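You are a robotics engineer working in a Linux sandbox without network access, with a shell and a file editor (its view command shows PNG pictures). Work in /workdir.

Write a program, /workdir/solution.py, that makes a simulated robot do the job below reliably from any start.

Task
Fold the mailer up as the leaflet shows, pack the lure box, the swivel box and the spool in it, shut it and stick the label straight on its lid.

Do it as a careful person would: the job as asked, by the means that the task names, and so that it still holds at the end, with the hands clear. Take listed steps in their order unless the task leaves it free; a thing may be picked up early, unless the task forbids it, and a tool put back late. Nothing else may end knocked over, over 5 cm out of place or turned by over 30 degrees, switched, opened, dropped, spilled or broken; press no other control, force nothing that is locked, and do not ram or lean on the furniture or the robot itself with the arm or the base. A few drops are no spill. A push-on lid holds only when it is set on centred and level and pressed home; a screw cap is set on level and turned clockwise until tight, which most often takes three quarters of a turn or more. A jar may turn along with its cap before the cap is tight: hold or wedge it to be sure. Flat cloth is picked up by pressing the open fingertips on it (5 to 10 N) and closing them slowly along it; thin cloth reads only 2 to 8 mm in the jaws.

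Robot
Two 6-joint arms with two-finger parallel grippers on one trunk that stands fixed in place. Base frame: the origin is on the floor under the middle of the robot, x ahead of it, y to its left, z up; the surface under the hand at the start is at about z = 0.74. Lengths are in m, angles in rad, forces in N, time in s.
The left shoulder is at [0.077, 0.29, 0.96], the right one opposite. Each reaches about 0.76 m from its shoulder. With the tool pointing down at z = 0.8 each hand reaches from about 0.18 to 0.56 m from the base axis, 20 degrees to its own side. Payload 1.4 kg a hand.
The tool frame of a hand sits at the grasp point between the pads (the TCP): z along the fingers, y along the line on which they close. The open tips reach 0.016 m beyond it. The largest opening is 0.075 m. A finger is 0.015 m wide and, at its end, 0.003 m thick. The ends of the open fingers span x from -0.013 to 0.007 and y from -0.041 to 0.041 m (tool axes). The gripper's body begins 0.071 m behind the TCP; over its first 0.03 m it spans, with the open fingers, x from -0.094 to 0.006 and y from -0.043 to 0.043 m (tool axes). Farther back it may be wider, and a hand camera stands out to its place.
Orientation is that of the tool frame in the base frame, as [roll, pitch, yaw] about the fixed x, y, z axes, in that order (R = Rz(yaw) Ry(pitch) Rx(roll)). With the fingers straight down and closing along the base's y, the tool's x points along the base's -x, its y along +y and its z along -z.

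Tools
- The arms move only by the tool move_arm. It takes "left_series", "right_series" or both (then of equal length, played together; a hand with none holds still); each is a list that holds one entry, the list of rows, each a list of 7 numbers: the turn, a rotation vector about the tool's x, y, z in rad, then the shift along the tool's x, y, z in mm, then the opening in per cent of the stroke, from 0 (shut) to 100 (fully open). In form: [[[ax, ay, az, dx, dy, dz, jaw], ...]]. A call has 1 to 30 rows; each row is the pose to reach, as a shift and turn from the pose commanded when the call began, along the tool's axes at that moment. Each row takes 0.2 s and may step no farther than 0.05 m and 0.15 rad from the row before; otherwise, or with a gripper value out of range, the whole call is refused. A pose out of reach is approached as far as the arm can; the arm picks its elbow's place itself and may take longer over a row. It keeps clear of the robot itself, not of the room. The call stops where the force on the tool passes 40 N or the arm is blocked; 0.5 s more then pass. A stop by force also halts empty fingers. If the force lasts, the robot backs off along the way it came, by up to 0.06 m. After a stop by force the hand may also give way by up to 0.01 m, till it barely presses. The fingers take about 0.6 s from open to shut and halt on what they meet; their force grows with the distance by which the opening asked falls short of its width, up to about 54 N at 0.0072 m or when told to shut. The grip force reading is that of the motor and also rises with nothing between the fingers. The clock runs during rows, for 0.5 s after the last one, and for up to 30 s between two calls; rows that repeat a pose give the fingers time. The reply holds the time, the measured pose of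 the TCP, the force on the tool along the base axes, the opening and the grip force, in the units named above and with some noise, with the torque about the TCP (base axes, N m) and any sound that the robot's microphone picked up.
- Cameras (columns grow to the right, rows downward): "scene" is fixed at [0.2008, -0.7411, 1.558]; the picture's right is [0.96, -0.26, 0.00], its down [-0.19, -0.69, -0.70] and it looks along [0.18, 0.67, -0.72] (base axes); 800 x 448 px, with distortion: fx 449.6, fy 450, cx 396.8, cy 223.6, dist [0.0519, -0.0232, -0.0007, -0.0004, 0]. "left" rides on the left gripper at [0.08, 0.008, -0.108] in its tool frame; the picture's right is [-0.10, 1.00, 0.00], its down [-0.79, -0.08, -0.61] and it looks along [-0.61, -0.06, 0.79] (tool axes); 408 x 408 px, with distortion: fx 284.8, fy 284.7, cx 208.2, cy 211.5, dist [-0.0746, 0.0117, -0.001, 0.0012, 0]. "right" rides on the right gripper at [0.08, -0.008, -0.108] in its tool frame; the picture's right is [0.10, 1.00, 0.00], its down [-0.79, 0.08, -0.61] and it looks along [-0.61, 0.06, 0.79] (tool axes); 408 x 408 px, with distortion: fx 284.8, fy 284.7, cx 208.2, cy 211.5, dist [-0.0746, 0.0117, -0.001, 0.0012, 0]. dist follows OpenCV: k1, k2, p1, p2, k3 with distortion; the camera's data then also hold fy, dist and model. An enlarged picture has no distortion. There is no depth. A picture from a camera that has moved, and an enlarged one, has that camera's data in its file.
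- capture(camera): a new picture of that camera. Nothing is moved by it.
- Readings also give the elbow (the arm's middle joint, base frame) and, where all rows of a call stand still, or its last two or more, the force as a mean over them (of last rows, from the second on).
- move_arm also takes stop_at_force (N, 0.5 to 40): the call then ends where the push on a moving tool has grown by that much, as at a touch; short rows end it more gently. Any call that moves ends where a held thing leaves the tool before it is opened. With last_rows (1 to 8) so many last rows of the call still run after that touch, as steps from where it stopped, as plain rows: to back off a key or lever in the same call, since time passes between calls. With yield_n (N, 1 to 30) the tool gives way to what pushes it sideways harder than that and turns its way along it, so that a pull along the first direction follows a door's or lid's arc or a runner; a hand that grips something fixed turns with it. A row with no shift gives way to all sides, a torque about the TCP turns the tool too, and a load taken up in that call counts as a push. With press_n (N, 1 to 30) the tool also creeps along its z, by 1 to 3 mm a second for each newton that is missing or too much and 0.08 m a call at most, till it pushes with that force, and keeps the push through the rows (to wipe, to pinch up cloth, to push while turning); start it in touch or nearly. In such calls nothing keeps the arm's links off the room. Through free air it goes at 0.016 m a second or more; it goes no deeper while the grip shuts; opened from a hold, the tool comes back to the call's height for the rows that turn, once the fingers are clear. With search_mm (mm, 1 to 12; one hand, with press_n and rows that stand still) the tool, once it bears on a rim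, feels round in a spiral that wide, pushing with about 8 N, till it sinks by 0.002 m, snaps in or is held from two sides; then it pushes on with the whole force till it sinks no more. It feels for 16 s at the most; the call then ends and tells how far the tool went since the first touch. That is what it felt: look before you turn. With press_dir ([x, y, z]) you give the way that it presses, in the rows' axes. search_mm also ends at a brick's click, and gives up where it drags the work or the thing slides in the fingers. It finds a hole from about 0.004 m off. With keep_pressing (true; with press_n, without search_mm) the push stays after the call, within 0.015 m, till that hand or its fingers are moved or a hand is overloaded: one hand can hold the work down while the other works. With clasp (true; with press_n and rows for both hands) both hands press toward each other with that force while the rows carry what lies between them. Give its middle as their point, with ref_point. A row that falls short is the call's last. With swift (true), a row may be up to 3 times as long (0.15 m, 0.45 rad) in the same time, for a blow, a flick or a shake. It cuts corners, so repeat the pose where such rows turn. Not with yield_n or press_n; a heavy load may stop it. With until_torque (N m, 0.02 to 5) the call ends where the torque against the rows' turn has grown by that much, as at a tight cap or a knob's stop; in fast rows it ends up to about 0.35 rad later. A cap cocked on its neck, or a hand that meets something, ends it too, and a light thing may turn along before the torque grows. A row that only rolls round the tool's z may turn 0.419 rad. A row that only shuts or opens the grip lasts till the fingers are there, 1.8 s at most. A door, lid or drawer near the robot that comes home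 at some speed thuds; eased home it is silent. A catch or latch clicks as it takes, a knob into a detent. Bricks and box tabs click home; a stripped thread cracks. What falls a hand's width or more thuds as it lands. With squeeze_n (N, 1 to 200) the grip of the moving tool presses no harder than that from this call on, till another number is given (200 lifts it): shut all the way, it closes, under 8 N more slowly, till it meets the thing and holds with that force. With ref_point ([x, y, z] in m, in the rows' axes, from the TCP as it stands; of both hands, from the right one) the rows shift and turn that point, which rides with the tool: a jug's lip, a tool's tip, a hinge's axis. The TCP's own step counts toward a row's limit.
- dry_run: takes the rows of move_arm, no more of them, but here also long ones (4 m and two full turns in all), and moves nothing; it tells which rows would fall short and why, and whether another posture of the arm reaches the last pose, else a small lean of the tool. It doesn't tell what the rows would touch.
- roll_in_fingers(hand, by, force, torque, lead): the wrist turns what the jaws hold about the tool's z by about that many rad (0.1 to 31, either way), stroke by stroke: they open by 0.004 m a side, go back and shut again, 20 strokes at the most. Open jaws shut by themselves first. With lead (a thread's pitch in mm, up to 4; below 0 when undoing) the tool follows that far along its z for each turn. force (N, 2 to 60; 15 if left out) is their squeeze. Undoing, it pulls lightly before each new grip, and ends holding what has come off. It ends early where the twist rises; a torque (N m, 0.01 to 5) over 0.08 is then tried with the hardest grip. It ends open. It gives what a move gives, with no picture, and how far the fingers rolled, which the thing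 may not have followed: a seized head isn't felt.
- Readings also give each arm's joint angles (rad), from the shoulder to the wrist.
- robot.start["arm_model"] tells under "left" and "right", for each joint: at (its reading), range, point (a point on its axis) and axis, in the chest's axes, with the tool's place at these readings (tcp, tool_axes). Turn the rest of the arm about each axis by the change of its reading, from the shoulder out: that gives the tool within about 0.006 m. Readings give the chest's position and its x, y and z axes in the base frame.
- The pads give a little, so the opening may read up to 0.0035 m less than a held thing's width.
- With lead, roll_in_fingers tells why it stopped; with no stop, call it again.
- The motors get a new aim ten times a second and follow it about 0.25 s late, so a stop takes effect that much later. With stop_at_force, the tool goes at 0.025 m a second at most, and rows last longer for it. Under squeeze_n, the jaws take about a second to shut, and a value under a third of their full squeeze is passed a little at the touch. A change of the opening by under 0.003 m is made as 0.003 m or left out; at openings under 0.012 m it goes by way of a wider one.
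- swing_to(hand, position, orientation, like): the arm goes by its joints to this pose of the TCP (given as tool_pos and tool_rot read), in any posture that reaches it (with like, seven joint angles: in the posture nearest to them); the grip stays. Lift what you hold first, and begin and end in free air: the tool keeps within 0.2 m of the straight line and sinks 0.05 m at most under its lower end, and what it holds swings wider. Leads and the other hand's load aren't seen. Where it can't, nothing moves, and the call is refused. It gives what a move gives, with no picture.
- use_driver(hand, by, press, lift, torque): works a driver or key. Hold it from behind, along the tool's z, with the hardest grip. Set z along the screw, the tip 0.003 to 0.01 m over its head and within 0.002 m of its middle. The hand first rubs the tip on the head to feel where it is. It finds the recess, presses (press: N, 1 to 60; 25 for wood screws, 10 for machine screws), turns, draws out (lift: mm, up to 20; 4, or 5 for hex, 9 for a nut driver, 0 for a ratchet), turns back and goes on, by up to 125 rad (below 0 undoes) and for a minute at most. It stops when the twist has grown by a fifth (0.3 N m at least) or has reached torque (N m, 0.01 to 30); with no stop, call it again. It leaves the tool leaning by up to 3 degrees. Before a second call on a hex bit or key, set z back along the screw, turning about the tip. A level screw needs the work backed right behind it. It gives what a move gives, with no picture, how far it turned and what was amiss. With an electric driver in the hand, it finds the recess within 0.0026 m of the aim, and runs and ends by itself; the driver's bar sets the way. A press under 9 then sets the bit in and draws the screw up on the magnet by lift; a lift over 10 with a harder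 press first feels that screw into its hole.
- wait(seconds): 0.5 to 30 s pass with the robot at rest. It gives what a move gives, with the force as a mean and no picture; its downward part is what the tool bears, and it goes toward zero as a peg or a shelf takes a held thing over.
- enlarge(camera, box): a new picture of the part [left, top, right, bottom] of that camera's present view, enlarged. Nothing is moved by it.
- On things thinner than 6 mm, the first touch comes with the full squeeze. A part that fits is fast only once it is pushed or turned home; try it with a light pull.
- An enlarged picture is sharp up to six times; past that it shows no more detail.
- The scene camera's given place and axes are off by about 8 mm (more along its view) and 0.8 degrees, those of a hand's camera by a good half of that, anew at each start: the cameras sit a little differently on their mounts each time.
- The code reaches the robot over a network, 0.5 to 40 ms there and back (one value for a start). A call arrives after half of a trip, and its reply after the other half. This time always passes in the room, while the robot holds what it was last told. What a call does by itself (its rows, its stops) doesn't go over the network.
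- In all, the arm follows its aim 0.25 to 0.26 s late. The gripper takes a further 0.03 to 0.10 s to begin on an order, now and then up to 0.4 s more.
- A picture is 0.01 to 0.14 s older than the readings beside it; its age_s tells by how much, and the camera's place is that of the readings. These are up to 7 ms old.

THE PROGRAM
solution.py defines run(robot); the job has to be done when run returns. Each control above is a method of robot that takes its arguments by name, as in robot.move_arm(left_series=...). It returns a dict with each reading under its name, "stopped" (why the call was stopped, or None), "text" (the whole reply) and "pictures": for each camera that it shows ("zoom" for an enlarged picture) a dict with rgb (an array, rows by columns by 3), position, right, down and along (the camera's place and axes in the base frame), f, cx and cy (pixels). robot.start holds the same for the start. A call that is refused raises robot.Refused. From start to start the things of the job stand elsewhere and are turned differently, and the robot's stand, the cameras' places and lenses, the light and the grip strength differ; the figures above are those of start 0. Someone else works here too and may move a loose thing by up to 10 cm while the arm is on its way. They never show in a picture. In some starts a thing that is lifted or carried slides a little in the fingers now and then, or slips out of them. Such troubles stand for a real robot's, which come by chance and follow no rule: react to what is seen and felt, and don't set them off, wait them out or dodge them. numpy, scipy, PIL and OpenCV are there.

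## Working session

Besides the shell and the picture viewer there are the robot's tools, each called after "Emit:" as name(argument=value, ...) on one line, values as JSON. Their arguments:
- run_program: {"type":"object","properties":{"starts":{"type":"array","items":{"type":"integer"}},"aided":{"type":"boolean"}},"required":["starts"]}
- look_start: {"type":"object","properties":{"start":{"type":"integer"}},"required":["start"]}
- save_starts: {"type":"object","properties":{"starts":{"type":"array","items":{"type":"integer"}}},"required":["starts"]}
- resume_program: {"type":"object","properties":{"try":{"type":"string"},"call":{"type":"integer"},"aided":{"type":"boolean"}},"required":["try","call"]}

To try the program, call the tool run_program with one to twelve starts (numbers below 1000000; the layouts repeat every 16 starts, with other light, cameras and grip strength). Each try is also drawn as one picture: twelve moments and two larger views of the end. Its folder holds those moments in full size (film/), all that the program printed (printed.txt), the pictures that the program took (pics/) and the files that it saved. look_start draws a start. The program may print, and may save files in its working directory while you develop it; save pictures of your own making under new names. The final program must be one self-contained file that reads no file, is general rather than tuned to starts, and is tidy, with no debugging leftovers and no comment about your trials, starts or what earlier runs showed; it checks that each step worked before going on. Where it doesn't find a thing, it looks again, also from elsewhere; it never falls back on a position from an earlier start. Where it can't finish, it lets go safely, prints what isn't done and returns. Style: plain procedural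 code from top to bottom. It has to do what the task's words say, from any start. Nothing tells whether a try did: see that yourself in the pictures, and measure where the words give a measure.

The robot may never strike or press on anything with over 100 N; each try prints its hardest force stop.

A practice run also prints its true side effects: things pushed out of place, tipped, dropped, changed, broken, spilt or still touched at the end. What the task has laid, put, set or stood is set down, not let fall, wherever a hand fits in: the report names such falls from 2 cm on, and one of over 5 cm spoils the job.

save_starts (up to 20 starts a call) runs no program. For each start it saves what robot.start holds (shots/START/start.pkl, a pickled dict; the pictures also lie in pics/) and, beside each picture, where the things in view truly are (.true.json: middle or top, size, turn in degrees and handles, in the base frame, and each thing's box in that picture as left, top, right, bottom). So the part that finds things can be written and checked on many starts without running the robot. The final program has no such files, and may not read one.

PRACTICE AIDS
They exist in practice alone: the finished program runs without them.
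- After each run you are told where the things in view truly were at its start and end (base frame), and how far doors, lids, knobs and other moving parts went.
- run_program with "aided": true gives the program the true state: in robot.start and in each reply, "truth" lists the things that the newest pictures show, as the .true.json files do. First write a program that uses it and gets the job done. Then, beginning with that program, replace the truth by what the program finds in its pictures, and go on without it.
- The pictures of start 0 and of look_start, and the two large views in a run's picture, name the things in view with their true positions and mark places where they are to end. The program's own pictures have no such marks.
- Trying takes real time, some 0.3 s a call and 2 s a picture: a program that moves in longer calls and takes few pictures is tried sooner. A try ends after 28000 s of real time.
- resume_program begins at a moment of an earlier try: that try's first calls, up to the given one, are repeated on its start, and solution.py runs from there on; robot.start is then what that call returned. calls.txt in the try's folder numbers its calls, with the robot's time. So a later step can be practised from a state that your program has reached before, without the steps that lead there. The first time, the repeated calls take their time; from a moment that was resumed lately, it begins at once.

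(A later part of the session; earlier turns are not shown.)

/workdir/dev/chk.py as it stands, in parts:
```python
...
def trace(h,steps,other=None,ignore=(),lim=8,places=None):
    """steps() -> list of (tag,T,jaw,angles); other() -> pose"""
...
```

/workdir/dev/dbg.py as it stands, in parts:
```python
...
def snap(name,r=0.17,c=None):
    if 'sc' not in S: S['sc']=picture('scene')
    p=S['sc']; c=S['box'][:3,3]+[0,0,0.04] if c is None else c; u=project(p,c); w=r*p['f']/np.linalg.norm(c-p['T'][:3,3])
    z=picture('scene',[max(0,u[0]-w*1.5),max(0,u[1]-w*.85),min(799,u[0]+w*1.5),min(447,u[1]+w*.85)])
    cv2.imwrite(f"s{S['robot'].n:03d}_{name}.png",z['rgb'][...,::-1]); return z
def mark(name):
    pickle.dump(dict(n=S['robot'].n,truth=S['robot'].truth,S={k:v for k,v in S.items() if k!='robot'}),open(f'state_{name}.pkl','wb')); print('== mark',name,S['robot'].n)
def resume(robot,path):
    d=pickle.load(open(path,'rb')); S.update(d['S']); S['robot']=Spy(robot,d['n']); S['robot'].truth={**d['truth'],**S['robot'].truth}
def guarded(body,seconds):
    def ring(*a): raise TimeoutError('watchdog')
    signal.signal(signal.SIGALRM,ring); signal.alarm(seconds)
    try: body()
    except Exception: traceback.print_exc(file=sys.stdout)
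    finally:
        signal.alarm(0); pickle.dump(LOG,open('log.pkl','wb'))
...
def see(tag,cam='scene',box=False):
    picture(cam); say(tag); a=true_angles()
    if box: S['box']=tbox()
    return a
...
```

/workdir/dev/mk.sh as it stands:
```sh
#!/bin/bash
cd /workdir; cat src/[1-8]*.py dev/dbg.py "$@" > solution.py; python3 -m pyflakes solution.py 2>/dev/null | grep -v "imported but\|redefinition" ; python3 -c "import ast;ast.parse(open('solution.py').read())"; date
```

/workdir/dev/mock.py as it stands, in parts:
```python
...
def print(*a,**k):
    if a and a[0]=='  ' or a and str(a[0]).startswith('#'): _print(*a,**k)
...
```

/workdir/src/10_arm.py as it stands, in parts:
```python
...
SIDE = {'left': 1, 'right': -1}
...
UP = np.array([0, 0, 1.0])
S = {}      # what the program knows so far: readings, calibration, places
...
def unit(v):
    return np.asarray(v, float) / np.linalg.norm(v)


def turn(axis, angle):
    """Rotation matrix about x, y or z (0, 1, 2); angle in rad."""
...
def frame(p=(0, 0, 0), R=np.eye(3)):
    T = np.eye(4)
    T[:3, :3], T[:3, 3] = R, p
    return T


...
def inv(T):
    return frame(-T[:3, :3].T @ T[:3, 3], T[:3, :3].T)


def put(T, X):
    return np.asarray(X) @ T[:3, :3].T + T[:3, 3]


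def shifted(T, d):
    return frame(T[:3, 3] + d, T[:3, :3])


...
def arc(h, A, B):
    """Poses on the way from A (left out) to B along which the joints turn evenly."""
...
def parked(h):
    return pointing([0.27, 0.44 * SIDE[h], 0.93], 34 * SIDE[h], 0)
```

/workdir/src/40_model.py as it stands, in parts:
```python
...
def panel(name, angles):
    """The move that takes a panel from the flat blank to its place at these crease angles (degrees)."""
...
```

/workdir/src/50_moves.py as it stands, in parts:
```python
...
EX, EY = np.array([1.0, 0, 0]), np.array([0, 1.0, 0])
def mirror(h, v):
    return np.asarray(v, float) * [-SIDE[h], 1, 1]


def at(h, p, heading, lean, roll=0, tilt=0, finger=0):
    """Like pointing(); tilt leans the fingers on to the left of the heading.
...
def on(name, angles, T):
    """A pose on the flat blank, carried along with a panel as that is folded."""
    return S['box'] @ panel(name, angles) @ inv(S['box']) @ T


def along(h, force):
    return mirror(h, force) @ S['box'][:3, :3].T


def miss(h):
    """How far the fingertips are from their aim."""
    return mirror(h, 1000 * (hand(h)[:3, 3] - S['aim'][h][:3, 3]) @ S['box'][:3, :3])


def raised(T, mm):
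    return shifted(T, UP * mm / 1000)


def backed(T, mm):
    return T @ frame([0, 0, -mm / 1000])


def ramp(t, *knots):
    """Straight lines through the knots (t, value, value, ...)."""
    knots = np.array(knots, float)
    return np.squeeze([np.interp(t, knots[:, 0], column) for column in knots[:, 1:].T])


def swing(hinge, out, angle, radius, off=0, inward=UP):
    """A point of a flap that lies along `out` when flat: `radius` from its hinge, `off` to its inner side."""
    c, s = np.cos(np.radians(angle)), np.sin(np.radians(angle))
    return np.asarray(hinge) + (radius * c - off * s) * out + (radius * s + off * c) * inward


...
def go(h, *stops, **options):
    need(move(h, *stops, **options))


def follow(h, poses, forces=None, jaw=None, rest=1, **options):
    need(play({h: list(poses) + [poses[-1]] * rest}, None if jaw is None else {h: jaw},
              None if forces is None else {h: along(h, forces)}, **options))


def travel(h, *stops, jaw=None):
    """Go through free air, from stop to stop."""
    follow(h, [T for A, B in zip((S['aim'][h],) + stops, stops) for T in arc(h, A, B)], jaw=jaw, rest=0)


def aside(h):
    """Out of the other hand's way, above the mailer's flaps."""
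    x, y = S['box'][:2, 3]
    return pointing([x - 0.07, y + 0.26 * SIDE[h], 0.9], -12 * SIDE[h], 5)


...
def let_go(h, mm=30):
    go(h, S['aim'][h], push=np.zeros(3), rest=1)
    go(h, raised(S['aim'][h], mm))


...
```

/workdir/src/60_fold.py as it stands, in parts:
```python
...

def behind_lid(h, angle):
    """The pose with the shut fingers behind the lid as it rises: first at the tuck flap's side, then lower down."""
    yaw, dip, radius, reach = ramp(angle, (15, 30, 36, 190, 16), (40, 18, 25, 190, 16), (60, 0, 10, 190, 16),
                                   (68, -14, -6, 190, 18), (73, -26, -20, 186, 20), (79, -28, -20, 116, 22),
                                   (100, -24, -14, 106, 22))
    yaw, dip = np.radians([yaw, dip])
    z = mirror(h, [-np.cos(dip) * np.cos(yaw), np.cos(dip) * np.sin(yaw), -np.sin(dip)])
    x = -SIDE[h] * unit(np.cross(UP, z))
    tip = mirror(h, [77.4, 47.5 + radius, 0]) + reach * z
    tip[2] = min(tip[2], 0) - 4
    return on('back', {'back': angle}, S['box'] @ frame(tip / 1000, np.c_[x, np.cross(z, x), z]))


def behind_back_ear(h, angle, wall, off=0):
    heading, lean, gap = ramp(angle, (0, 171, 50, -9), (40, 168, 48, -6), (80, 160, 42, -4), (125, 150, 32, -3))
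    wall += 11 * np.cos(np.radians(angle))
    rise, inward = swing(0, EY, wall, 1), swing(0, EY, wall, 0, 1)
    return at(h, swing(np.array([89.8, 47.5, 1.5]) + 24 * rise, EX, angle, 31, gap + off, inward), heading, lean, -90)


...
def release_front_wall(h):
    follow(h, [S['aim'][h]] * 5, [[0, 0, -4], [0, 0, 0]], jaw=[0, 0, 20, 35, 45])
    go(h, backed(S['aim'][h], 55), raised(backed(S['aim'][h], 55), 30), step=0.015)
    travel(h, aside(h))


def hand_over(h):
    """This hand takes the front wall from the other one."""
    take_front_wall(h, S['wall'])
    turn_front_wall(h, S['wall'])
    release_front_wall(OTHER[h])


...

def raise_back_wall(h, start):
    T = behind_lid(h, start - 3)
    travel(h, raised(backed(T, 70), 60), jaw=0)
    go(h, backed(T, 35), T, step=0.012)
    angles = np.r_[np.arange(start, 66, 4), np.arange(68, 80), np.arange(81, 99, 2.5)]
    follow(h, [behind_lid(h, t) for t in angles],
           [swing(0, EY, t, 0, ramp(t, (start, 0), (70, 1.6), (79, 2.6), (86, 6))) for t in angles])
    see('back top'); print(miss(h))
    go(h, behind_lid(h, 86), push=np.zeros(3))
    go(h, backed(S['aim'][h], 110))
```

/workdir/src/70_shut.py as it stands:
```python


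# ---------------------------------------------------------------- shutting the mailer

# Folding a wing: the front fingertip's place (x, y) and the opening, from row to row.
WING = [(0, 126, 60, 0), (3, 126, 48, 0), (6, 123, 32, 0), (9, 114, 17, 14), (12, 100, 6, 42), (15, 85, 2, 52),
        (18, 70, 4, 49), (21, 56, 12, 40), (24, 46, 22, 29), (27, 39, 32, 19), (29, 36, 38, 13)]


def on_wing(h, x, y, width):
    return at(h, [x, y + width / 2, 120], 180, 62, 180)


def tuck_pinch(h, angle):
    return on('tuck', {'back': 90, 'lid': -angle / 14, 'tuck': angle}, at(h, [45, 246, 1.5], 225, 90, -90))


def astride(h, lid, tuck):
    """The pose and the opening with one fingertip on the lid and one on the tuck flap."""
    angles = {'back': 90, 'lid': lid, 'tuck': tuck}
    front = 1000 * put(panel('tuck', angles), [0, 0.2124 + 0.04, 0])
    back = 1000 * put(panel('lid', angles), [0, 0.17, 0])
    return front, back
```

```bash
cd /workdir && python3 - <<'E'
s=open('src/60_fold.py').read()
a=s.index("def behind_lid"); b=s.index("def behind_back_ear")
s=s[:a]+'''def behind_lid(h, angle):
    """The pose with the shut fingers behind the lid as it rises: first at the tuck flap's side, then lower down."""
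    yaw, dip, roll, radius, reach = ramp(angle, (15, 30, 36, 0, 190, 16), (40, 18, 25, 0, 190, 16), (56, 0, 16, 30, 190, 18),
                                         (66, -14, 8, 65, 190, 20), (73, -22, 1, 88, 186, 22), (79, -26, -1, 90, 118, 24),
                                         (100, -26, -5, 90, 108, 24))
    yaw, dip, roll = np.radians([yaw, dip, roll])
    z = mirror(h, [-np.cos(dip) * np.cos(yaw), np.cos(dip) * np.sin(yaw), -np.sin(dip)])
    x = -SIDE[h] * unit(np.cross(UP, z))
    tip = mirror(h, [77.4, 47.5 + radius, 0]) + reach * z
    tip[2] = min(tip[2], 0) - 4 - 2 * np.sin(roll)
    R = np.c_[x, np.cross(z, x), z] @ turn(2, SIDE[h] * roll * SG)
    return on('back', {'back': angle}, S['box'] @ frame(tip / 1000, R))


'''+s[b:]
open('src/60_fold.py','w').write(s)
E
sed -i 's/120\], 180, 62, 180)/120], 180, 62)/' src/70_shut.py
cat > /tmp/a.py <<'E'
exec(open('/workdir/dev/chk.py').read())
BOX={'front':90,'back':90}
for s in(-1,1): BOX.update({('front ear',s):90,('back ear',s):90,('outer',s):90,('top',s):88,('inner',s):92})
PL=((0.42,0.04),(0.46,0.04),(0.44,0.0))
def hold_(): return at('left',[45,-47.5,42],90,0,90,33)
def steps():
    for B in (25,40,48,56,66,73,76,79,90,98):
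        yield f'{B}',behind_lid('right',B),0,{**BOX,'back':min(B,90),'lid':max(0,B-90)*3}
for SG in (1,-1):
    print((inv(S['box'])@behind_lid('right',90))[:3,0]*100)
    trace('right',steps,hold_,places=PL)
def steps():
    for t,x,y,w in WING:
        a=max(0,np.degrees(np.arctan2(47.5-y+3,x-82)))
        yield f'{t} a{a:.0f}',on_wing('right',x,y,w),w/.75,{**BOX,('wing',1):a}
trace('right',steps,hold_,places=PL)
E
python3 /tmp/a.py
```

```text
[-4.9 99.9 -2.4]
25 room(23, 3) ap99 x480 z47 q[-24  51  50] tuck=f+1:-3
40 room(35, 5) ap99 x464 z51 q[-41  42  43] tuck=f+1:-2
48 room(27, 5) ap99 x483 z48 q[-38  34  16] tuck=f+1:-4
56 room(21, 5) ap99 x500 z67 q[-29  28 -14] tuck=f+1:-4
66 room(17, 5) ap99 x452 z108 q[  5  23 -86] tuck=f-1:-4
73 room(-33, 6) ap99 x431 z155 q[  32   23 -137] lid=f+1:8 tuck=f-1:-4
76 room(-36, 6) ap99 x415 z132 q[  26   25 -141] lid=f+1:-4 tuck=F-1:4 wing+1=F+1:-6
79 room(-40, 6) ap99 x403 z103 q[  20   27 -145] lid=f-1:-4 wing+1=F+1:-12
90 room(-44, 6) ap99 x384 z102 q[   6   29 -149] lid=f-1:-4 wing+1=F-1:-12
98 room(-46, 6) ap99 x362 z90 q[  -3   31 -152] lid=f+1:-4 wing+1=F-1:-11
[  4.9 -99.9   2.4]
25 room(23, 3) ap99 x480 z47 q[-24  51  50] tuck=f+1:-3
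40 room(35, 5) ap99 x464 z51 q[-41  42  43] tuck=f+1:-2
48 room(26, 5) ap99 x456 z74 q[-37  33  46] tuck=f+1:-2
56 room(19, 5) ap99 x448 z102 q[-24  26  44] tuck=f+1:-2
66 room(-12, 3) ap99 x444 z148 q[22 21 38] tuck=f+1:-1
73 room(-12, 3) ap99 x432 z137 q[56 22 33] lid=f-1:7 tuck=f+1:-0
76 room(-12, 3) ap99 x415 z112 q[47 24 31] lid=F+1:-0 tuck=F+1:4 wing+1=f+1:-0
79 room(-2, 3) ap99 x401 z85 q[40 26 29] lid=f+1:-0 wing+1=f-1:0
90 room(25, 5) ap99 x378 z100 q[26 28 26] lid=f+1:-0 wing+1=f-1:1
98 room(26, 5) ap99 x358 z99 q[16 30 23] lid=f-1:-2 wing+1=f-1:1
0 a0 room(26, 5) ap99 x436 z82 q[ 31  30 -70] wing+1=f+1:5
3 a3 room(26, 5) ap99 x424 z82 q[ 29  30 -69] wing+1=f+1:-3
6 a24 room(26, 5) ap99 x408 z82 q[ 25  30 -67] wing+1=f+1:-2
9 a46 room(27, 5) ap99 x400 z82 q[ 22  30 -65] wing+1=f+1:-2
12 a68 room(27, 5) ap99 x403 z82 q[ 19  31 -61] wing+1=f+1:-2
15 a86 room(28, 5) ap99 x400 z82 q[ 16  32 -58] lid=f-1:5 wing+1=f+1:-2
18 a104 room(28, 5) ap99 x402 z82 q[ 13  33 -55] lid=f-1:4 tuck=f-1:4 wing+1=f+1:-2
21 a124 room(29, 5) ap99 x408 z82 q[ 11  34 -52] lid=F-1:3 tuck=F-1:3 wing+1=f+1:-3
24 a142 room(30, 5) ap96 x412 z82 q[ 10  35 -50] lid=F-1:2 tuck=F-1:2 wing+1=f+1:-3
27 a157 room(30, 5) ap91 x418 z82 q[ 10  35 -50] lid=F-1:2 tuck=F-1:2 wing+1=f+1:-3
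29 a165 room(30, 5) ap89 x420 z82 q[ 11  35 -49] lid=F-1:2 tuck=F-1:2 wing+1=f+1:-4
```

```bash
cd /workdir && python3 - <<'E'
s=open('src/60_fold.py').read()
a=s.index("def behind_lid"); b=s.index("def behind_back_ear")
s=s[:a]+'''def behind_lid(h, angle):
    """The pose with the shut fingers behind the lid as it rises: first under its wing, then farther in."""
    yaw, dip, roll, x, radius, off = ramp(angle, (15, 28, 36, 0, 128, 126, -16), (40, 14, 26, 10, 126, 126, -13),
                                          (58, -2, 14, 55, 115, 124, -12), (70, -12, 6, 85, 85, 120, -10),
                                          (80, -20, 1, 90, 64, 114, -7), (100, -26, -5, 90, 58, 110, -6))
    yaw, dip, roll = np.radians([yaw, dip, roll])
    z = mirror(h, [-np.cos(dip) * np.cos(yaw), np.cos(dip) * np.sin(yaw), -np.sin(dip)])
    across = -SIDE[h] * unit(np.cross(UP, z))
    R = np.c_[across, np.cross(z, across), z] @ turn(2, -SIDE[h] * roll)
    return on('back', {'back': angle}, S['box'] @ frame(mirror(h, [x, 47.5 + radius, off]) / 1000, R))


'''+s[b:]
s=s[:s.index("def raise_back_wall")]+'''def raise_back_wall(h, start):
    T = behind_lid(h, start - 3)
    travel(h, raised(backed(T, 60), 60), jaw=0)
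    go(h, backed(T, 40), T, step=0.012)
    angles = np.r_[np.arange(start, 58, 4), np.arange(60, 99, 2)]
    follow(h, [behind_lid(h, t) for t in angles],
           [swing(0, EY, t, 0, ramp(t, (start, 0), (76, 2.4), (86, 6))) for t in angles])
    see('back top'); print(miss(h))
    go(h, behind_lid(h, 84), push=np.zeros(3))
    go(h, backed(S['aim'][h], 110))
'''
open('src/60_fold.py','w').write(s)
E
cat > /tmp/a.py <<'E'
exec(open('/workdir/dev/chk.py').read())
BOX={'front':90,'back':90}
for s in(-1,1): BOX.update({('front ear',s):90,('back ear',s):90,('outer',s):90,('top',s):88,('inner',s):92})
PL=((0.42,0.04),(0.46,0.04),(0.44,0.0))
def hold_(): return at('left',[45,-47.5,42],90,0,90,33)
def steps():
    for B in (18,25,40,48,58,64,70,75,80,90,98):
        yield f'{B}',behind_lid('right',B),0,{**BOX,'back':min(B,90),'lid':max(0,B-90)*3}
    yield 'out',backed(behind_lid('right',84),110),0,BOX
trace('right',steps,hold_,places=PL)
E
python3 /tmp/a.py
```

```text
18 room(42, 5) ap99 x426 z22 q[-27  48  48] wing+1=f+1:-4
25 room(37, 5) ap99 x421 z22 q[-35  44  47] wing+1=f+1:-4
40 room(27, 5) ap99 x413 z22 q[-46  34  43] wing+1=f+1:-4
48 room(19, 5) ap99 x411 z47 q[-44  26  53] wing+1=f+1:-2
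58 room(12, 5) ap99 x414 z69 q[-28  18  57] wing+1=F+1:-4
64 room(11, 5) ap99 x412 z71 q[-13  16  55] wing+1=F+1:-6
70 room(12, 5) ap99 x409 z66 q[ 5 17 52] lid=f+1:4 wing+1=F+1:-3
75 room(15, 5) ap99 x403 z76 q[16 19 43] lid=f+1:2 wing+1=F-1:-2
80 room(18, 5) ap99 x395 z85 q[23 22 36] lid=f+1:1 wing+1=F-1:-0
90 room(22, 5) ap99 x376 z106 q[21 26 28] lid=f-1:0 wing+1=f-1:1
98 room(25, 5) ap99 x356 z110 q[17 29 23] lid=f-1:0 wing+1=f-1:3
out room(-3, 3) ap99 x392 z133 q[66 21  1] 
```

```bash
cd /workdir && python3 - <<'E'
s=open('src/60_fold.py').read()
s=s.replace("""(15, 28, 36, 0, 128, 126, -16), (40, 14, 26, 10, 126, 126, -13),
                                          (58, -2, 14, 55, 115, 124, -12), (70, -12, 6, 85, 85, 120, -10),""","""(15, 14, 35, 15, 128, 126, -16), (40, 0, 26, 25, 126, 126, -13),
                                          (58, -12, 15, 60, 115, 124, -12), (70, -18, 7, 85, 85, 120, -10),""")
s=s.replace("""    go(h, backed(S['aim'][h], 110))
""","""    go(h, shifted(S['aim'][h], along(h, 0.12 * EX)))
""")
open('src/60_fold.py','w').write(s)
E
sed -i "s/backed(behind_lid('right',84),110)/shifted(behind_lid('right',84),along('right',0.12*EX))/" /tmp/a.py; python3 /tmp/a.py
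cat > src/70_shut.py <<'E'


# ---------------------------------------------------------------- shutting the mailer

# Folding a wing: the front fingertip's place (x, y) and the opening, from row to row.
WING = [(0, 126, 60, 0), (3, 126, 48, 0), (6, 123, 32, 0), (9, 114, 17, 17), (12, 100, 6, 45), (15, 85, 2, 52),
        (18, 70, 4, 48), (21, 56, 12, 39), (24, 46, 22, 28), (27, 39, 31, 19), (29, 36, 37, 13)]


def on_wing(h, x, y, width):
    return at(h, [x, y + width / 2, 120], 180, 62)


def fold_wing(h):
    """Sweep the wing round and squeeze it flat against the lid, so that it springs back to a right angle."""
    T = on_wing(h, 126, 64, 0)
    travel(h, shifted(T, along(h, [0.05, 0, 0.01])), jaw=0)
    go(h, T)
    path = [ramp(t, *WING) for t in range(30)]
    forces = [swing(0, EX, np.degrees(np.arctan2(50 - y, x - 82)), 0, ramp(t, (2, 0), (5, 3), (19, 3), (26, 0)), -EY)
              for t, (x, y, _) in enumerate(path)]
    follow(h, [on_wing(h, *p) for p in path], forces, [p[2] / 0.75 for p in path], rest=2)
    see('wing', h); print(miss(h), S['reply'][h+'_grip_width'])
    go(h, S['aim'][h], jaw=0, rest=3)
    see('wing shut', h); print(miss(h), S['reply'][h+'_grip_width'])
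    path = [(36, 30, 22), (46, 10, 43), (62, -6, 60), (85, -16, 70), (110, -16, 70)]
    follow(h, [on_wing(h, *ramp(t, *[(k, *p) for k, p in enumerate(path)])) for t in np.arange(0, 4.1, 0.5)],
           jaw=[ramp(t, *[(k, p[2] / 0.75) for k, p in enumerate(path)]) for t in np.arange(0, 4.1, 0.5)], rest=0)


def tuck_pinch(h, angle):
    return on('tuck', {'back': 90, 'lid': -angle / 14, 'tuck': angle}, at(h, [45, 246, 1.5], 225, 90, -90))


def bend_tuck(h):
    T = tuck_pinch(h, 0)
    travel(h, backed(T, 65), jaw=50)
    go(h, T, rest=1)
    go(h, T, jaw=0, rest=3)
    see('pinched', h); print(miss(h), S['reply'][h+'_grip_width'])
    follow(h, [tuck_pinch(h, t) for t in np.arange(0, 87, 5)], [[0, 0, -3], [0, 0, -6]])
    see('tuck', h); print(miss(h))
    follow(h, [tuck_pinch(h, t) for t in np.arange(80, 40, -7)], [0, 0, -2])
    go(h, S['aim'][h], jaw=40, push=np.zeros(3), rest=3)
    go(h, backed(S['aim'][h], 70))
E
cat > dev/e26.py <<'E'
def run(robot):
    def body():
        resume(robot,'/workdir/runs/047_start0/state_R2.pkl')
        raise_back_wall('right',28); travel('right',aside('right')); see('up',box=True); mark('U')
        fold_wing('right'); see('wingR',box=True); mark('W1')
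        hand_over('right'); see('handed',box=True)
        fold_wing('left'); travel('left',aside('left')); release_front_wall('right'); see('wingL',box=True); mark('W2')
        bend_tuck('right'); travel('right',aside('right'),parked('right'))
        see('done',box=True); snap('done'); mark('T')
    guarded(body,600)
E
dev/mk.sh dev/e26.py
```

```text
18 room(26, 3) ap99 x442 z27 q[-2 39 45] wing+1=f+1:-4
25 room(30, 3) ap99 x441 z36 q[-6 36 42] wing+1=f+1:-4
40 room(24, 5) ap99 x429 z57 q[-8 29 32] wing+1=f+1:-4
48 room(20, 5) ap99 x427 z69 q[-2 25 35] wing+1=f+1:-3
58 room(17, 5) ap99 x425 z84 q[13 22 34] wing+1=F+1:-5
64 room(17, 5) ap99 x418 z81 q[17 21 38] wing+1=F+1:-5
70 room(18, 5) ap99 x412 z77 q[23 21 41] lid=f+1:4 wing+1=F-1:-3
75 room(18, 5) ap99 x403 z81 q[23 21 39] lid=f+1:2 wing+1=F-1:-2
80 room(18, 5) ap99 x395 z85 q[23 22 36] lid=f+1:1 wing+1=F-1:-0
90 room(22, 5) ap99 x376 z106 q[21 26 28] lid=f-1:0 wing+1=f-1:1
98 room(25, 5) ap99 x356 z110 q[17 29 23] lid=f-1:0 wing+1=f-1:3
out room(-2, 4) ap99 x387 z94 q[66 21 -5] 
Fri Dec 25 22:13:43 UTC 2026
```

Emit:
resume_program(try="047_start0", call=173, aided=true)

```text
start 0: the program ran to its end; ended at 331 s after 7 calls; force stops 0; side effects: tackle mailer front is still touched; tackle mailer flap is still touched; picture: runs/048_start0/film.png
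truly, at the start (base frame, m): mailer middle [0.403, -0.021, 0.741], turned -100.0 degrees; lure box middle [0.64, 0.154, 0.748], turned 14.0 degrees; mailer inside top [0.407, -0.022, 0.743], turned -100.0 degrees; swivel box middle [0.357, 0.381, 0.748], turned -87.0 degrees; spool middle [0.608, 0.283, 0.748], turned -90.0 degrees; label middle [0.443, -0.424, 0.815], turned -69.0 degrees; mailer left front ear middle [0.34, 0.102, 0.741], turned to -0.0 degrees (shut 90.0, open 0.0); mailer right front ear middle [0.303, -0.116, 0.741], turned to -0.0 degrees (shut 90.0, open 0.0); mailer front wall middle [0.32, -0.007, 0.741], turned to -0.0 degrees (shut 90.0, open 0.0); mailer left outer wall middle [0.425, 0.107, 0.741], turned to -0.0 degrees (shut 90.0, open 0.0); mailer left wall top middle [0.432, 0.147, 0.741], turned to 0.0 degrees (shut 90.0, open 0.0); mailer left inner wall middle [0.438, 0.185, 0.741], turned to 0.0 degrees (shut 90.0, open 0.0); mailer right outer wall middle [0.381, -0.149, 0.741], turned to -0.0 degrees (shut 90.0, open 0.0); mailer right wall top middle [0.374, -0.188, 0.741], turned to 0.0 degrees (shut 90.0, open 0.0); mailer right inner wall middle [0.368, -0.227, 0.741], turned to 0.0 degrees (shut 90.0, open 0.0); mailer left back ear middle [0.503, 0.074, 0.741], turned to 0.0 degrees (shut 90.0, open 0.0)
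truly, at the end (base frame, m): mailer middle [0.438, 0.008, 0.742], turned -91.0 degrees; lure box middle [0.645, 0.169, 0.748], turned -1.0 degrees; mailer inside top [0.442, 0.008, 0.743], turned -91.0 degrees; swivel box middle [0.357, 0.381, 0.748], turned -87.0 degrees; spool middle [0.608, 0.283, 0.748], turned -90.0 degrees; label middle [0.443, -0.424, 0.815], turned -69.0 degrees; mailer left front ear middle [0.413, 0.098, 0.776], turned to 89.4 degrees (shut 90.0, open 0.0); mailer front wall middle [0.391, 0.009, 0.778], turned to 90.2 degrees (shut 90.0, open 0.0); mailer left inner wall middle [0.439, 0.094, 0.78], turned to 96.3 degrees (shut 90.0, open 0.0); mailer left wall top middle [0.439, 0.098, 0.815], turned to 83.1 degrees (shut 90.0, open 0.0); mailer left outer wall middle [0.44, 0.101, 0.778], turned to 89.7 degrees (shut 90.0, open 0.0); mailer left back ear middle [0.466, 0.098, 0.776], turned to 89.4 degrees (shut 90.0, open 0.0); mailer right lid wing middle [0.476, -0.101, 0.859], turned to 10.7 degrees (shut 90.0, open 0.0); mailer back wall middle [0.485, 0.007, 0.778], turned to 90.5 degrees (shut 90.0, open 0.0); mailer left lid wing middle [0.484, 0.116, 0.859], turned to 0.1 degrees (shut 90.0, open 0.0); mailer lid middle [0.483, 0.007, 0.861], turned to 2.2 degrees (shut 90.0, open 0.0)
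truly, parts that move: mailer left front ear turns from 90 (shut) to 0 (open) degrees: -0 at the start, -0 to 89.4 on the way, 89.4 at the end; mailer right front ear turns from 90 (shut) to 0 (open) degrees: -0 at the start, -0 to 90.7 on the way, 89.4 at the end; mailer front wall turns from 90 (shut) to 0 (open) degrees: -0 at the start, -0 to 91.1 on the way, 90.2 at the end; mailer left outer wall turns from 90 (shut) to 0 (open) degrees: -0 at the start, -0 to 89.7 on the way, 89.7 at the end; mailer left wall top turns from 90 (shut) to 0 (open) degrees: 0 at the start, 0 to 86.6 on the way, 83.1 at the end; mailer left inner wall turns from 90 (shut) to 0 (open) degrees: 0 at the start, 0 to 96.3 on the way, 96.3 at the end; mailer right outer wall turns from 90 (shut) to 0 (open) degrees: -0 at the start, -0 to 89.9 on the way, 89.6 at the end; mailer right wall top turns from 90 (shut) to 0 (open) degrees: 0 at the start, 0 to 91.2 on the way, 82.6 at the end
[177] back top: M(438,8,743,y-91,t2) F=91 B~=78 Lid=19 Tuck~=-2 lfe=89 lbe=90 lO=90 lT=83 lI=96 rfe~=89 rbe=89 rO~=90 rT=83 rI~=96 rW=11
[ 2.6 11.8  2.8]
  ! 179 None ['right hand out of reach, approached as far as the arm can: row 6 (row 6: joint 4 at its end (1 is at the shoulder); short by 0.011 m and 0.017 rad)']
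Traceback (most recent call last):
  File "solution.py", line 907, in guarded
    try: body()
         ~~~~^^
  File "solution.py", line 953, in body
    raise_back_wall('right',28); travel('right',aside('right')); see('up',box=True); mark('U')
    ~~~~~~~~~~~~~~~^^^^^^^^^^^^
  File "solution.py", line 820, in raise_back_wall
    go(h, shifted(S['aim'][h], along(h, 0.12 * EX)))
    ~~^^^^^^^^^^^^^^^^^^^^^^^^^^^^^^^^^^^^^^^^^^^^^^
  File "solution.py", line 588, in go
    need(move(h, *stops, **options))
    ~~~~^^^^^^^^^^^^^^^^^^^^^^^^^^^^
  File "solution.py", line 584, in need
    raise Failed(what)
<run_path>.Failed: a move was cut short
```

```bash
cd /workdir && python3 - <<'E'
s=open('src/60_fold.py').read()
s=s.replace("""    go(h, behind_lid(h, 84), push=np.zeros(3))
    go(h, shifted(S['aim'][h], along(h, 0.12 * EX)))
""","""    go(h, behind_lid(h, 86), push=np.zeros(3))
    travel(h, at(h, [175, 58, 125], 178, 62, -70), aside(h))
""")
open('src/60_fold.py','w').write(s)
E
cat > /tmp/a.py <<'E'
exec(open('/workdir/dev/chk.py').read())
BOX={'front':90,'back':90}
for s in(-1,1): BOX.update({('front ear',s):90,('back ear',s):90,('outer',s):90,('top',s):88,('inner',s):92})
PL=((0.42,0.04),(0.46,0.04),(0.44,0.0))
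def hold_(): return at('left',[45,-47.5,42],90,0,90,33)
for roll in (-70,70):
  def steps():
    h='right'; P=[behind_lid(h,86),at(h, [175, 58, 125], 178, 62, roll), aside(h)]
    for j in (0,1):
        p=arc(h,P[j],P[j+1])
        for k in (1,2,3,4): yield f'{j}{k}',p[len(p)*k//4-1],0,BOX
  trace('right',steps,hold_,places=PL)
E
python3 /tmp/a.py
```

```text
01 room(21, 5) ap99 x383 z109 q[28 25 20] 
02 room(23, 5) ap99 x379 z114 q[34 26  9] 
03 room(24, 5) ap99 x374 z120 q[40 27 -2] wing+1=f+1:6
04 room(25, 4) ap99 x368 z126 q[ 47  28 -13] 
11 room(26, 4) ap99 x345 z139 q[ 49  41 -10] 
12 room(27, 4) ap99 x306 z154 q[52 59 -5] 
13 room(28, 4) ap99 x277 z166 q[54 72 -2] 
14 room(28, 4) ap99 x232 z188 q[58 90  3] 
01 room(22, 5) ap99 x379 z68 q[ 24  25 -11] wing+1=F+1:-4
02 room(23, 5) ap99 x435 z39 q[ 27  26 -60] 
03 room(3, 6) ap99 x403 z55 q[  30   27 -103] 
04 room(-46, 6) ap99 x369 z126 q[  33   28 -152] 
11 room(-9, 6) ap99 x360 z106 q[  39   43 -116] 
12 room(34, 6) ap99 x364 z129 q[ 45  59 -74] 
13 room(32, 4) ap99 x287 z154 q[ 51  74 -39] 
14 room(28, 4) ap99 x232 z188 q[58 90  3] 
```

```bash
cd /workdir && sed -i "s/travel(h, at(h, \[175, 58, 125\], 178, 62, -70), aside(h))/travel(h, at(h, [175, 58, 125], 178, 62, -75), aside(h))/" src/60_fold.py && sed -i "s/raise_back_wall('right',28); travel('right',aside('right'));/raise_back_wall('right',28);/" dev/e26.py && dev/mk.sh dev/e26.py
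```

```text
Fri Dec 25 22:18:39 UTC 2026
```

Emit:
resume_program(try="047_start0", call=173, aided=true)

```text
start 0: the program ran to its end; ended at 417 s after 51 calls; force stops 0; side effects: none; picture: runs/049_start0/film.png
truly, at the start (base frame, m): mailer middle [0.403, -0.021, 0.741], turned -100.0 degrees; lure box middle [0.64, 0.154, 0.748], turned 14.0 degrees; mailer inside top [0.407, -0.022, 0.743], turned -100.0 degrees; swivel box middle [0.357, 0.381, 0.748], turned -87.0 degrees; spool middle [0.608, 0.283, 0.748], turned -90.0 degrees; label middle [0.443, -0.424, 0.815], turned -69.0 degrees; mailer left front ear middle [0.34, 0.102, 0.741], turned to -0.0 degrees (shut 90.0, open 0.0); mailer right front ear middle [0.303, -0.116, 0.741], turned to -0.0 degrees (shut 90.0, open 0.0); mailer front wall middle [0.32, -0.007, 0.741], turned to -0.0 degrees (shut 90.0, open 0.0); mailer left outer wall middle [0.425, 0.107, 0.741], turned to -0.0 degrees (shut 90.0, open 0.0); mailer left wall top middle [0.432, 0.147, 0.741], turned to 0.0 degrees (shut 90.0, open 0.0); mailer left inner wall middle [0.438, 0.185, 0.741], turned to 0.0 degrees (shut 90.0, open 0.0); mailer right outer wall middle [0.381, -0.149, 0.741], turned to -0.0 degrees (shut 90.0, open 0.0); mailer right wall top middle [0.374, -0.188, 0.741], turned to 0.0 degrees (shut 90.0, open 0.0); mailer right inner wall middle [0.368, -0.227, 0.741], turned to 0.0 degrees (shut 90.0, open 0.0); mailer left back ear middle [0.503, 0.074, 0.741], turned to 0.0 degrees (shut 90.0, open 0.0)
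truly, at the end (base frame, m): mailer middle [0.45, 0.001, 0.741], turned -81.0 degrees; lure box middle [0.645, 0.169, 0.748], turned -1.0 degrees; swivel box middle [0.357, 0.381, 0.748], turned -87.0 degrees; spool middle [0.608, 0.283, 0.748], turned -90.0 degrees; label middle [0.443, -0.424, 0.815], turned -69.0 degrees; mailer left lid wing middle [0.454, 0.082, 0.856], turned to 95.3 degrees (shut 90.0, open 0.0); mailer left wall top middle [0.436, 0.09, 0.815], turned to 81.9 degrees (shut 90.0, open 0.0); mailer left outer wall middle [0.435, 0.093, 0.778], turned to 89.7 degrees (shut 90.0, open 0.0); mailer left inner wall middle [0.436, 0.086, 0.78], turned to 97.5 degrees (shut 90.0, open 0.0); mailer left back ear middle [0.462, 0.094, 0.776], turned to 89.4 degrees (shut 90.0, open 0.0); label feeder middle [0.49, -0.406, 0.777], turned -69.0 degrees; mailer tuck flap middle [0.467, 0.004, 0.931], turned to 34.8 degrees (shut 90.0, open 0.0); mailer lid middle [0.493, 0.008, 0.86], turned to 6.0 degrees (shut 90.0, open 0.0); mailer front wall middle [0.403, -0.007, 0.778], turned to 89.8 degrees (shut 90.0, open 0.0); mailer back wall middle [0.497, 0.009, 0.778], turned to 89.9 degrees (shut 90.0, open 0.0); mailer right lid wing middle [0.48, -0.075, 0.856], turned to 95.8 degrees (shut 90.0, open 0.0)
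truly, parts that move: mailer left front ear turns from 90 (shut) to 0 (open) degrees: -0 at the start, -0 to 89.4 on the way, 89.4 at the end; mailer right front ear turns from 90 (shut) to 0 (open) degrees: -0 at the start, -0 to 89.4 on the way, 89.4 at the end; mailer front wall turns from 90 (shut) to 0 (open) degrees: -0 at the start, -0 to 91.1 on the way, 89.8 at the end; mailer left outer wall turns from 90 (shut) to 0 (open) degrees: -0 at the start, -0 to 89.7 on the way, 89.7 at the end; mailer left wall top turns from 90 (shut) to 0 (open) degrees: 0 at the start, 0 to 86.4 on the way, 81.9 at the end; mailer left inner wall turns from 90 (shut) to 0 (open) degrees: 0 at the start, 0 to 97.5 on the way, 97.5 at the end; mailer right outer wall turns from 90 (shut) to 0 (open) degrees: -0 at the start, -0 to 89.7 on the way, 89.7 at the end; mailer right wall top turns from 90 (shut) to 0 (open) degrees: 0 at the start, 0 to 83 on the way, 81.6 at the end
[177] back top: M(438,7,743,y-91,t2) F=91 B~=78 Lid=19 Tuck=-2 lfe~=89 lbe=90 lO=90 lT=83 lI=96 rfe~=89 rbe=89 rO~=90 rT=83 rI~=97 rW=11
[ 2.5 11.6  2.8]
[180] up: M(438,7,742,y-91,t0) F=90 B=90 Lid=2 Tuck=-2 lfe~=89 lbe=89 lO=90 lT=83 lI=96 rfe=89 rbe=89 rO=90 rT=83 rI=97 rW~=11
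== mark U 180
[185] wing: M(439,8,742,y-90,t0) F=90 B~=90 Lid=3 Tuck=-2 lfe=89 lbe=89 lO=90 lT=82 lI=97 rfe~=89 rbe=89 rO~=90 rT=82 rI=97 rW=169
[ 4.1  0.3 -2. ] 0.013
[187] wing shut: M(439,8,742,y-90,t0) F=90 B~=90 Tuck=-1 lfe=89 lbe=89 lO=90 lT=82 lI=97 rfe~=89 rbe=89 rO~=90 rT=82 rI=98 rW=172
[ 3.8  2.  -1.6] 0.0082
[189] wingR: M(439,8,742,y-90,t0) F=90 B~=90 Tuck~=-1 lfe=89 lbe=89 lO=90 lT=82 lI=97 rfe~=89 rbe=89 rO=90 rT=82 rI=98 rW=97
== mark W1 189
[198] handed: M(440,8,742,y-90,t0) F=90 B=89 Lid=4 Tuck~=-1 lfe=89 lbe~=89 lO=90 lT=82 lI=97 rfe~=89 rbe=89 rO=90 rT=82 rI=98 rW=104
[203] wing: M(439,8,741,y-89,t0) F=90 B~=89 Lid=4 Tuck=-2 lfe~=89 lbe=89 lO~=90 lT=82 lI~=97 lW=168 rfe=89 rbe=89 rO=90 rT=82 rI=98 rW=104
[ 5.5 -3.8 -3.3] 0.0133
[205] wing shut: M(440,8,742,y-89,t0) F=90 B~=89 Lid=1 Tuck=-1 lfe~=89 lbe=89 lO~=90 lT=82 lI~=97 lW=172 rfe=89 rbe=89 rO=90 rT=82 rI=98 rW=105
[ 5.2 -0.8 -2.9] 0.0078
[211] wingL: M(448,5,741,y-84,t0) F~=90 B~=89 Lid~=4 Tuck~=-1 lfe=89 lbe~=89 lO=90 lT=82 lI=98 lW=95 rfe=89 rbe=89 rO=90 rT=82 rI=98 rW=96
== mark W2 211
[215] pinched: M(447,4,743,y-84,t1) F=90 B=89 Lid=4 Tuck=-2 lfe~=89 lbe~=89 lO~=90 lT=82 lI=98 lW=95 rfe=89 rbe=89 rO~=90 rT=82 rI=98 rW=96
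[-0.2  1.6 -0.2] 0.0021
[217] tuck: M(445,2,752,y-82,t13) F=90 B=90 Lid=18 Tuck=74 lfe~=89 lbe~=89 lO~=90 lT=82 lI~=98 lW=95 rfe=89 rbe=89 rO~=90 rT=82 rI=98 rW=96
[ 0.1 -2.5 -3.1]
[222] done: M(450,1,741,y-81,t0) F=90 B=90 Lid=6 Tuck=35 lfe=89 lbe~=89 lO=90 lT=82 lI=98 lW=95 rfe~=89 rbe~=89 rO~=90 rT~=82 rI~=98 rW=96
== mark T 224
```

```bash
cd /workdir && cat >> src/70_shut.py <<'E'


def astride(h, lid, tuck, lean):
    """The pose and the opening (mm) with the front fingertip on the tuck flap and the other one on the lid."""
    angles = {'back': 90, 'lid': lid, 'tuck': tuck}
    front = 1000 * put(panel('tuck', angles), [0.015, 0.2124 + 0.044, -0.001])
    face = panel('lid', angles)
    across = swing(0, EY, lean, 1)
    width = min(75, (1000 * face[:3, 3] - front) @ face[:3, 2] / min(across @ face[:3, 2], -0.1))
    return at(h, front + across * width / 2, 90, lean, 90, 25), width


def on_lid(h, lid, lean, width):
    """The pose with the far fingertip on the lid."""
    spot = 1000 * put(panel('lid', {'back': 90, 'lid': lid}), [0.015, 0.175, -0.001])
    return at(h, spot - swing(0, EY, lean, width / 2), 90, lean, 90, 25)


def shut_lid(h, lid, tuck):
    knots = [(0, lid, tuck - 8, 10, 0), (2, lid + 1, tuck, 10, 0), (8, 13, 65, 10, 2.5), (14, 16, 95, 10, 4.5), (19, 20, 120, 12, 5.5),
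             (24, 38, 124, 18, 6), (30, 62, 120, 24, 7)]
    path = [ramp(t, *knots) for t in range(31)]
    poses, widths = zip(*[astride(h, *p[:3]) for p in path])
    widths = np.minimum.accumulate([75 if p[1] < 80 else w for p, w in zip(path, widths)])
    poses = [astride(h, *p[:3])[0] for p in path]
    travel(h, raised(poses[0], 40), jaw=100)
    go(h, poses[0])
    for a,b in ((0,9),(9,15),(15,20),(20,25),(25,31)):
        follow(h, poses[a:b], [-p[3] * UP for p in path[a:b]], [astride(h, *p[:3])[1] / 0.75 for p in path[a:b]], rest=0)
        see(f'shut {path[b-1]}'); print(miss(h), S['reply'][h+'_grip_width'])
    mark('in')
    lids = np.arange(64, 93, 3)
    follow(h, [on_lid(h, a, 24, ramp(a, (62, 52), (70, 75))) for a in lids], [-ramp(a, (62, 7), (92, 12)) * UP for a in lids],
           [ramp(a, (62, 52), (70, 75)) / 0.75 for a in lids], rest=2)
    see('down'); print(miss(h))
    let_go(h, 50)
E
cat > /tmp/a.py <<'E'
exec(open('/workdir/dev/chk.py').read())
BOX={'front':90,'back':90,('wing',1):91,('wing',-1):91}
for s in(-1,1): BOX.update({('front ear',s):90,('back ear',s):90,('outer',s):90,('top',s):88,('inner',s):92})
PL=((0.42,0.04),(0.46,0.04),(0.44,0.0))
def steps():
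    for L,t,le in ((6,27,10),(7,35,10),(13,65,10),(16,95,10),(20,120,12),(38,124,18),(62,120,24)):
        T,w=astride('right',L,t,le); yield f'{L},{t} w{w:.0f}',T,w/.75,{**BOX,'lid':L,'tuck':t}
    for L,t,w in ((64,106,55),(70,102,75),(90,90,75)):
        yield f'{L}',on_lid('right',L,24,w),w/.75,{**BOX,'lid':L,'tuck':t}
trace('right',steps,places=PL)
E
python3 /tmp/a.py
```

```text
6,27 w19 room(19, 3) ap99 x370 z226 q[ 57  77 -50] tuck=f+1:-2
7,35 w25 room(23, 3) ap99 x366 z222 q[ 56  77 -50] tuck=f+1:-2
13,65 w40 room(34, 4) ap99 x349 z198 q[ 48  78 -49] tuck=f+1:-1
16,95 w46 room(40, 4) ap99 x348 z172 q[ 43  78 -49] lid=f-1:-0 tuck=f+1:-1
20,120 w41 room(47, 4) ap99 x343 z151 q[ 36  79 -49] lid=f-1:-0 tuck=f+1:0
38,124 w42 room(61, 4) ap99 x310 z126 q[ 23  84 -48] lid=f-1:0 tuck=f+1:1
62,120 w52 room(63, 3) ap99 x283 z93 q[  9  89 -49] front=f+1:6 lid=f-1:-0 tuck=f+1:1
64 room(60, 3) ap99 x269 z97 q[  9  89 -47] front=f+1:1 lid=f-1:0 tuck=f+1:4
70 room(57, 3) ap99 x257 z84 q[  6  90 -46] lid=f-1:0
90 room(55, 3) ap99 x253 z66 q[  2  90 -46] lid=f-1:0
```

```bash
cd /workdir && python3 - <<'E'
s=open('src/70_shut.py').read()
s=s[:s.index("def astride")]+'''def astride(h, lid, tuck, lean):
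    """The pose and the opening (mm) with the near fingertip on the tuck flap and the far one on or behind the lid."""
    angles = {'back': 90, 'lid': lid, 'tuck': tuck}
    near = 1000 * put(panel('tuck', angles), [0.015, 0.2124 + ramp(lid, (20, 0.044), (55, 0.037)), -0.001])
    face, across = panel('lid', angles), swing(0, EY, lean, 1)
    width = max((1000 * face[:3, 3] - near) @ face[:3, 2] / (across @ face[:3, 2]), ramp(tuck, (75, 70), (112, 35)))
    return at(h, near + across * width / 2, 90, lean, 90, 25), width


def on_lid(h, lid, lean, width):
    """The pose with the far fingertip on the lid."""
    spot = 1000 * put(panel('lid', {'back': 90, 'lid': lid}), [0.015, 0.181, -0.001])
    return at(h, spot - swing(0, EY, lean, width / 2), 90, lean, 90, 25)


def shut_lid(h, lid, tuck):
    knots = [(0, lid, tuck - 8, 10, 0), (2, lid + 1, tuck, 10, 0), (8, 13, 65, 10, 2.5), (14, 16, 95, 10, 4.5), (19, 20, 120, 12, 5.5),
             (24, 38, 124, 18, 6), (30, 62, 120, 24, 7)]
    path = [ramp(t, *knots) for t in range(31)]
    poses, widths = zip(*[astride(h, *p[:3]) for p in path])
    travel(h, raised(poses[0], 40), jaw=widths[0] / 0.75)
    go(h, poses[0])
    for a,b in ((0,9),(9,15),(15,20),(20,25),(25,31)):
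        follow(h, poses[a:b], [-p[3] * UP for p in path[a:b]], np.array(widths[a:b]) / 0.75, rest=0)
        see(f'shut {path[b-1]}'); print(miss(h), S['reply'][h+'_grip_width'])
    mark('in')
    path = [(63, 55), (64, 65), (65, 75)] + [(a, 75) for a in range(68, 94, 3)]
    follow(h, [on_lid(h, a, 24, w) for a, w in path], [-ramp(a, (62, 7), (92, 12)) * UP for a, _ in path],
           [w / 0.75 for _, w in path], rest=2)
    see('down'); print(miss(h))
    let_go(h, 50)
'''
open('src/70_shut.py','w').write(s)
E
cat > dev/e26.py <<'E'
def run(robot):
    def body():
        resume(robot,'/workdir/runs/049_start0/state_T.pkl')
        travel('right',aside('right'))
        shut_lid('right',6,35); travel('right',aside('right'),parked('right'))
        see('done',box=True); snap('done'); mark('S')
    guarded(body,600)
E
dev/mk.sh dev/e26.py
```

```text
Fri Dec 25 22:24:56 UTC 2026
```

Emit:
resume_program(try="049_start0", call=224, aided=true)

```text
start 0: the program ran to its end; ended at 446 s after 20 calls; force stops 0; side effects: none; picture: runs/050_start0/film.png
truly, at the start (base frame, m): mailer middle [0.403, -0.021, 0.741], turned -100.0 degrees; lure box middle [0.64, 0.154, 0.748], turned 14.0 degrees; mailer inside top [0.407, -0.022, 0.743], turned -100.0 degrees; swivel box middle [0.357, 0.381, 0.748], turned -87.0 degrees; spool middle [0.608, 0.283, 0.748], turned -90.0 degrees; label middle [0.443, -0.424, 0.815], turned -69.0 degrees; mailer left front ear middle [0.34, 0.102, 0.741], turned to -0.0 degrees (shut 90.0, open 0.0); mailer right front ear middle [0.303, -0.116, 0.741], turned to -0.0 degrees (shut 90.0, open 0.0); mailer front wall middle [0.32, -0.007, 0.741], turned to -0.0 degrees (shut 90.0, open 0.0);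 mailer left outer wall middle [0.425, 0.107, 0.741], turned to -0.0 degrees (shut 90.0, open 0.0); mailer left wall top middle [0.432, 0.147, 0.741], turned to 0.0 degrees (shut 90.0, open 0.0); mailer left inner wall middle [0.438, 0.185, 0.741], turned to 0.0 degrees (shut 90.0, open 0.0); mailer right outer wall middle [0.381, -0.149, 0.741], turned to -0.0 degrees (shut 90.0, open 0.0); mailer right wall top middle [0.374, -0.188, 0.741], turned to 0.0 degrees (shut 90.0, open 0.0); mailer right inner wall middle [0.368, -0.227, 0.741], turned to 0.0 degrees (shut 90.0, open 0.0); mailer left back ear middle [0.503, 0.074, 0.741], turned to 0.0 degrees (shut 90.0, open 0.0)
truly, at the end (base frame, m): mailer middle [0.484, -0.032, 0.741], turned -69.0 degrees; lure box middle [0.645, 0.169, 0.748], turned -1.0 degrees; swivel box middle [0.357, 0.381, 0.748], turned -87.0 degrees; spool middle [0.608, 0.283, 0.748], turned -90.0 degrees; label middle [0.443, -0.424, 0.815], turned -69.0 degrees; mailer left wall top middle [0.451, 0.052, 0.815], turned to 81.6 degrees (shut 90.0, open 0.0); mailer left outer wall middle [0.449, 0.055, 0.778], turned to 89.7 degrees (shut 90.0, open 0.0); label feeder middle [0.49, -0.406, 0.777], turned -69.0 degrees; mailer tuck flap middle [0.428, -0.054, 0.87], turned to 37.8 degrees (shut 90.0, open 0.0); mailer lid middle [0.493, -0.029, 0.842], turned to 51.6 degrees (shut 90.0, open 0.0); mailer front wall middle [0.44, -0.049, 0.778], turned to 90.5 degrees (shut 90.0, open 0.0); mailer back wall middle [0.527, -0.015, 0.778], turned to 91.0 degrees (shut 90.0, open 0.0); mailer right lid wing middle [0.508, -0.108, 0.821], turned to 95.7 degrees (shut 90.0, open 0.0); mailer right wall top middle [0.517, -0.116, 0.815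], turned to 81.4 degrees (shut 90.0, open 0.0); mailer right outer wall middle [0.518, -0.119, 0.778], turned to 89.7 degrees (shut 90.0, open 0.0); mailer right inner wall middle [0.515, -0.112, 0.78], turned to 98.0 degrees (shut 90.0, open 0.0)
truly, parts that move: mailer left front ear turns from 90 (shut) to 0 (open) degrees: -0 at the start, -0 to -0 on the way, -0 at the end; mailer right front ear turns from 90 (shut) to 0 (open) degrees: -0 at the start, -0 to 89.4 on the way, 89.4 at the end; mailer front wall turns from 90 (shut) to 0 (open) degrees: -0 at the start, -0 to 91.1 on the way, 90.5 at the end; mailer left outer wall turns from 90 (shut) to 0 (open) degrees: -0 at the start, -0 to 89.7 on the way, 89.7 at the end; mailer left wall top turns from 90 (shut) to 0 (open) degrees: 0 at the start, 0 to 86.4 on the way, 81.6 at the end; mailer left inner wall turns from 90 (shut) to 0 (open) degrees: 0 at the start, 0 to 97.7 on the way, 97.7 at the end; mailer right outer wall turns from 90 (shut) to 0 (open) degrees: -0 at the start, -0 to 89.7 on the way, 89.7 at the end; mailer right wall top turns from 90 (shut) to 0 (open) degrees: 0 at the start, 0 to 83 on the way, 81.4 at the end
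[229] shut [13.  65.  10.   2.5]: M(449,-1,741,y-81,t0) F=90 B=91 Lid=18 Tuck=59 lfe~=89 lbe~=89 lO~=90 lT=82 lI~=98 lW=95 rfe~=89 rbe~=89 rO=90 rT=82 rI=98 rW=96
[ 1.1 -3.5 -2.1] 0.0701
[231] shut [16.  95.  10.   4.5]: M(453,-1,741,y-81,t0) F=90 B=91 Lid=35 Tuck=72 lfe~=89 lbe~=89 lO~=90 lT=82 lI~=98 lW=95 rfe=89 rbe~=89 rO=90 rT=82 rI=98 rW=96
[  2.7 -16.9 -10.4] 0.0512
[233] shut [ 20.  120.   12.    5.5]: M(475,2,741,y-78,t0) F=90 B~=91 Lid=59 Tuck=52 lfe~=89 lbe~=89 lO~=90 lT=82 lI~=98 lW=95 rfe=89 rbe~=89 rO=90 rT=82 rI=98 rW=96
[  5.4 -20.  -18.2] 0.0406
[235] shut [ 38. 124.  18.   6.]: M(478,1,742,y-78,t1) F=90 B=91 Lid=74 Tuck=40 lfe~=89 lbe~=89 lO~=90 lT=82 lI~=98 lW=95 rfe=89 rbe~=89 rO=90 rT=82 rI=98 rW=96
[  5.9 -14.9 -19.3] 0.0378
[237] shut [ 62. 120.  24.   7.]: M(474,-2,741,y-80,t0) F=90 B=91 Lid=86 Tuck=34 lfe~=89 lbe~=89 lO~=90 lT=82 lI~=98 lW=95 rfe=89 rbe=89 rO=90 rT=82 rI=98 rW=96
[  7.5 -13.6 -16. ] 0.0438
== mark in 237
[239] down: M(479,-2,741,y-79,t0) F=90 B=91 Lid=87 Tuck=37 lfe~=89 lbe~=89 lO~=90 lT=82 lI~=98 lW=95 rfe=89 rbe=89 rO=90 rT=81 rI=98 rW=96
[6.5 9.  1.1]
[243] done: M(484,-32,741,y-69,t0) F=90 B=91 Lid=52 Tuck=38 lfe~=89 lbe=89 lO=90 lT=82 lI=98 lW=95 rfe=89 rbe~=89 rO~=90 rT~=81 rI~=98 rW~=96
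== mark S 244
```

```bash
cd /workdir && python3 - <<'E'
s=open('src/70_shut.py').read()
s=s.replace("""[(0, lid, tuck - 8, 10, 0), (2, lid + 1, tuck, 10, 0), (8, 13, 65, 10, 2.5), (14, 16, 95, 10, 4.5), (19, 20, 120, 12, 5.5),
             (24, 38, 124, 18, 6), (30, 62, 120, 24, 7)]""","""[(0, lid, tuck - 8, 10, 0, 0), (2, lid + 1, tuck, 10, 0, 0), (6, 8, 55, 10, 0.6, 3), (10, 7, 75, 10, 2.4, 6),
             (15, 7, 100, 10, 2.4, 5.5), (19, 10, 120, 12, 1.2, 4.5), (24, 36, 124, 18, 0, 4.5), (30, 62, 120, 24, 0, 4.5)]""")
s=s.replace("[-p[3] * UP for p in path[a:b]]","[[0, p[3], -p[4]] for p in path[a:b]]").replace("((0,9),(9,15),(15,20),(20,25),(25,31))","((0,7),(7,11),(11,16),(16,20),(20,25),(25,31))")
open('src/70_shut.py','w').write(s)
E
dev/mk.sh dev/e26.py
```

```text
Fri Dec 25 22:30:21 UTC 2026
```

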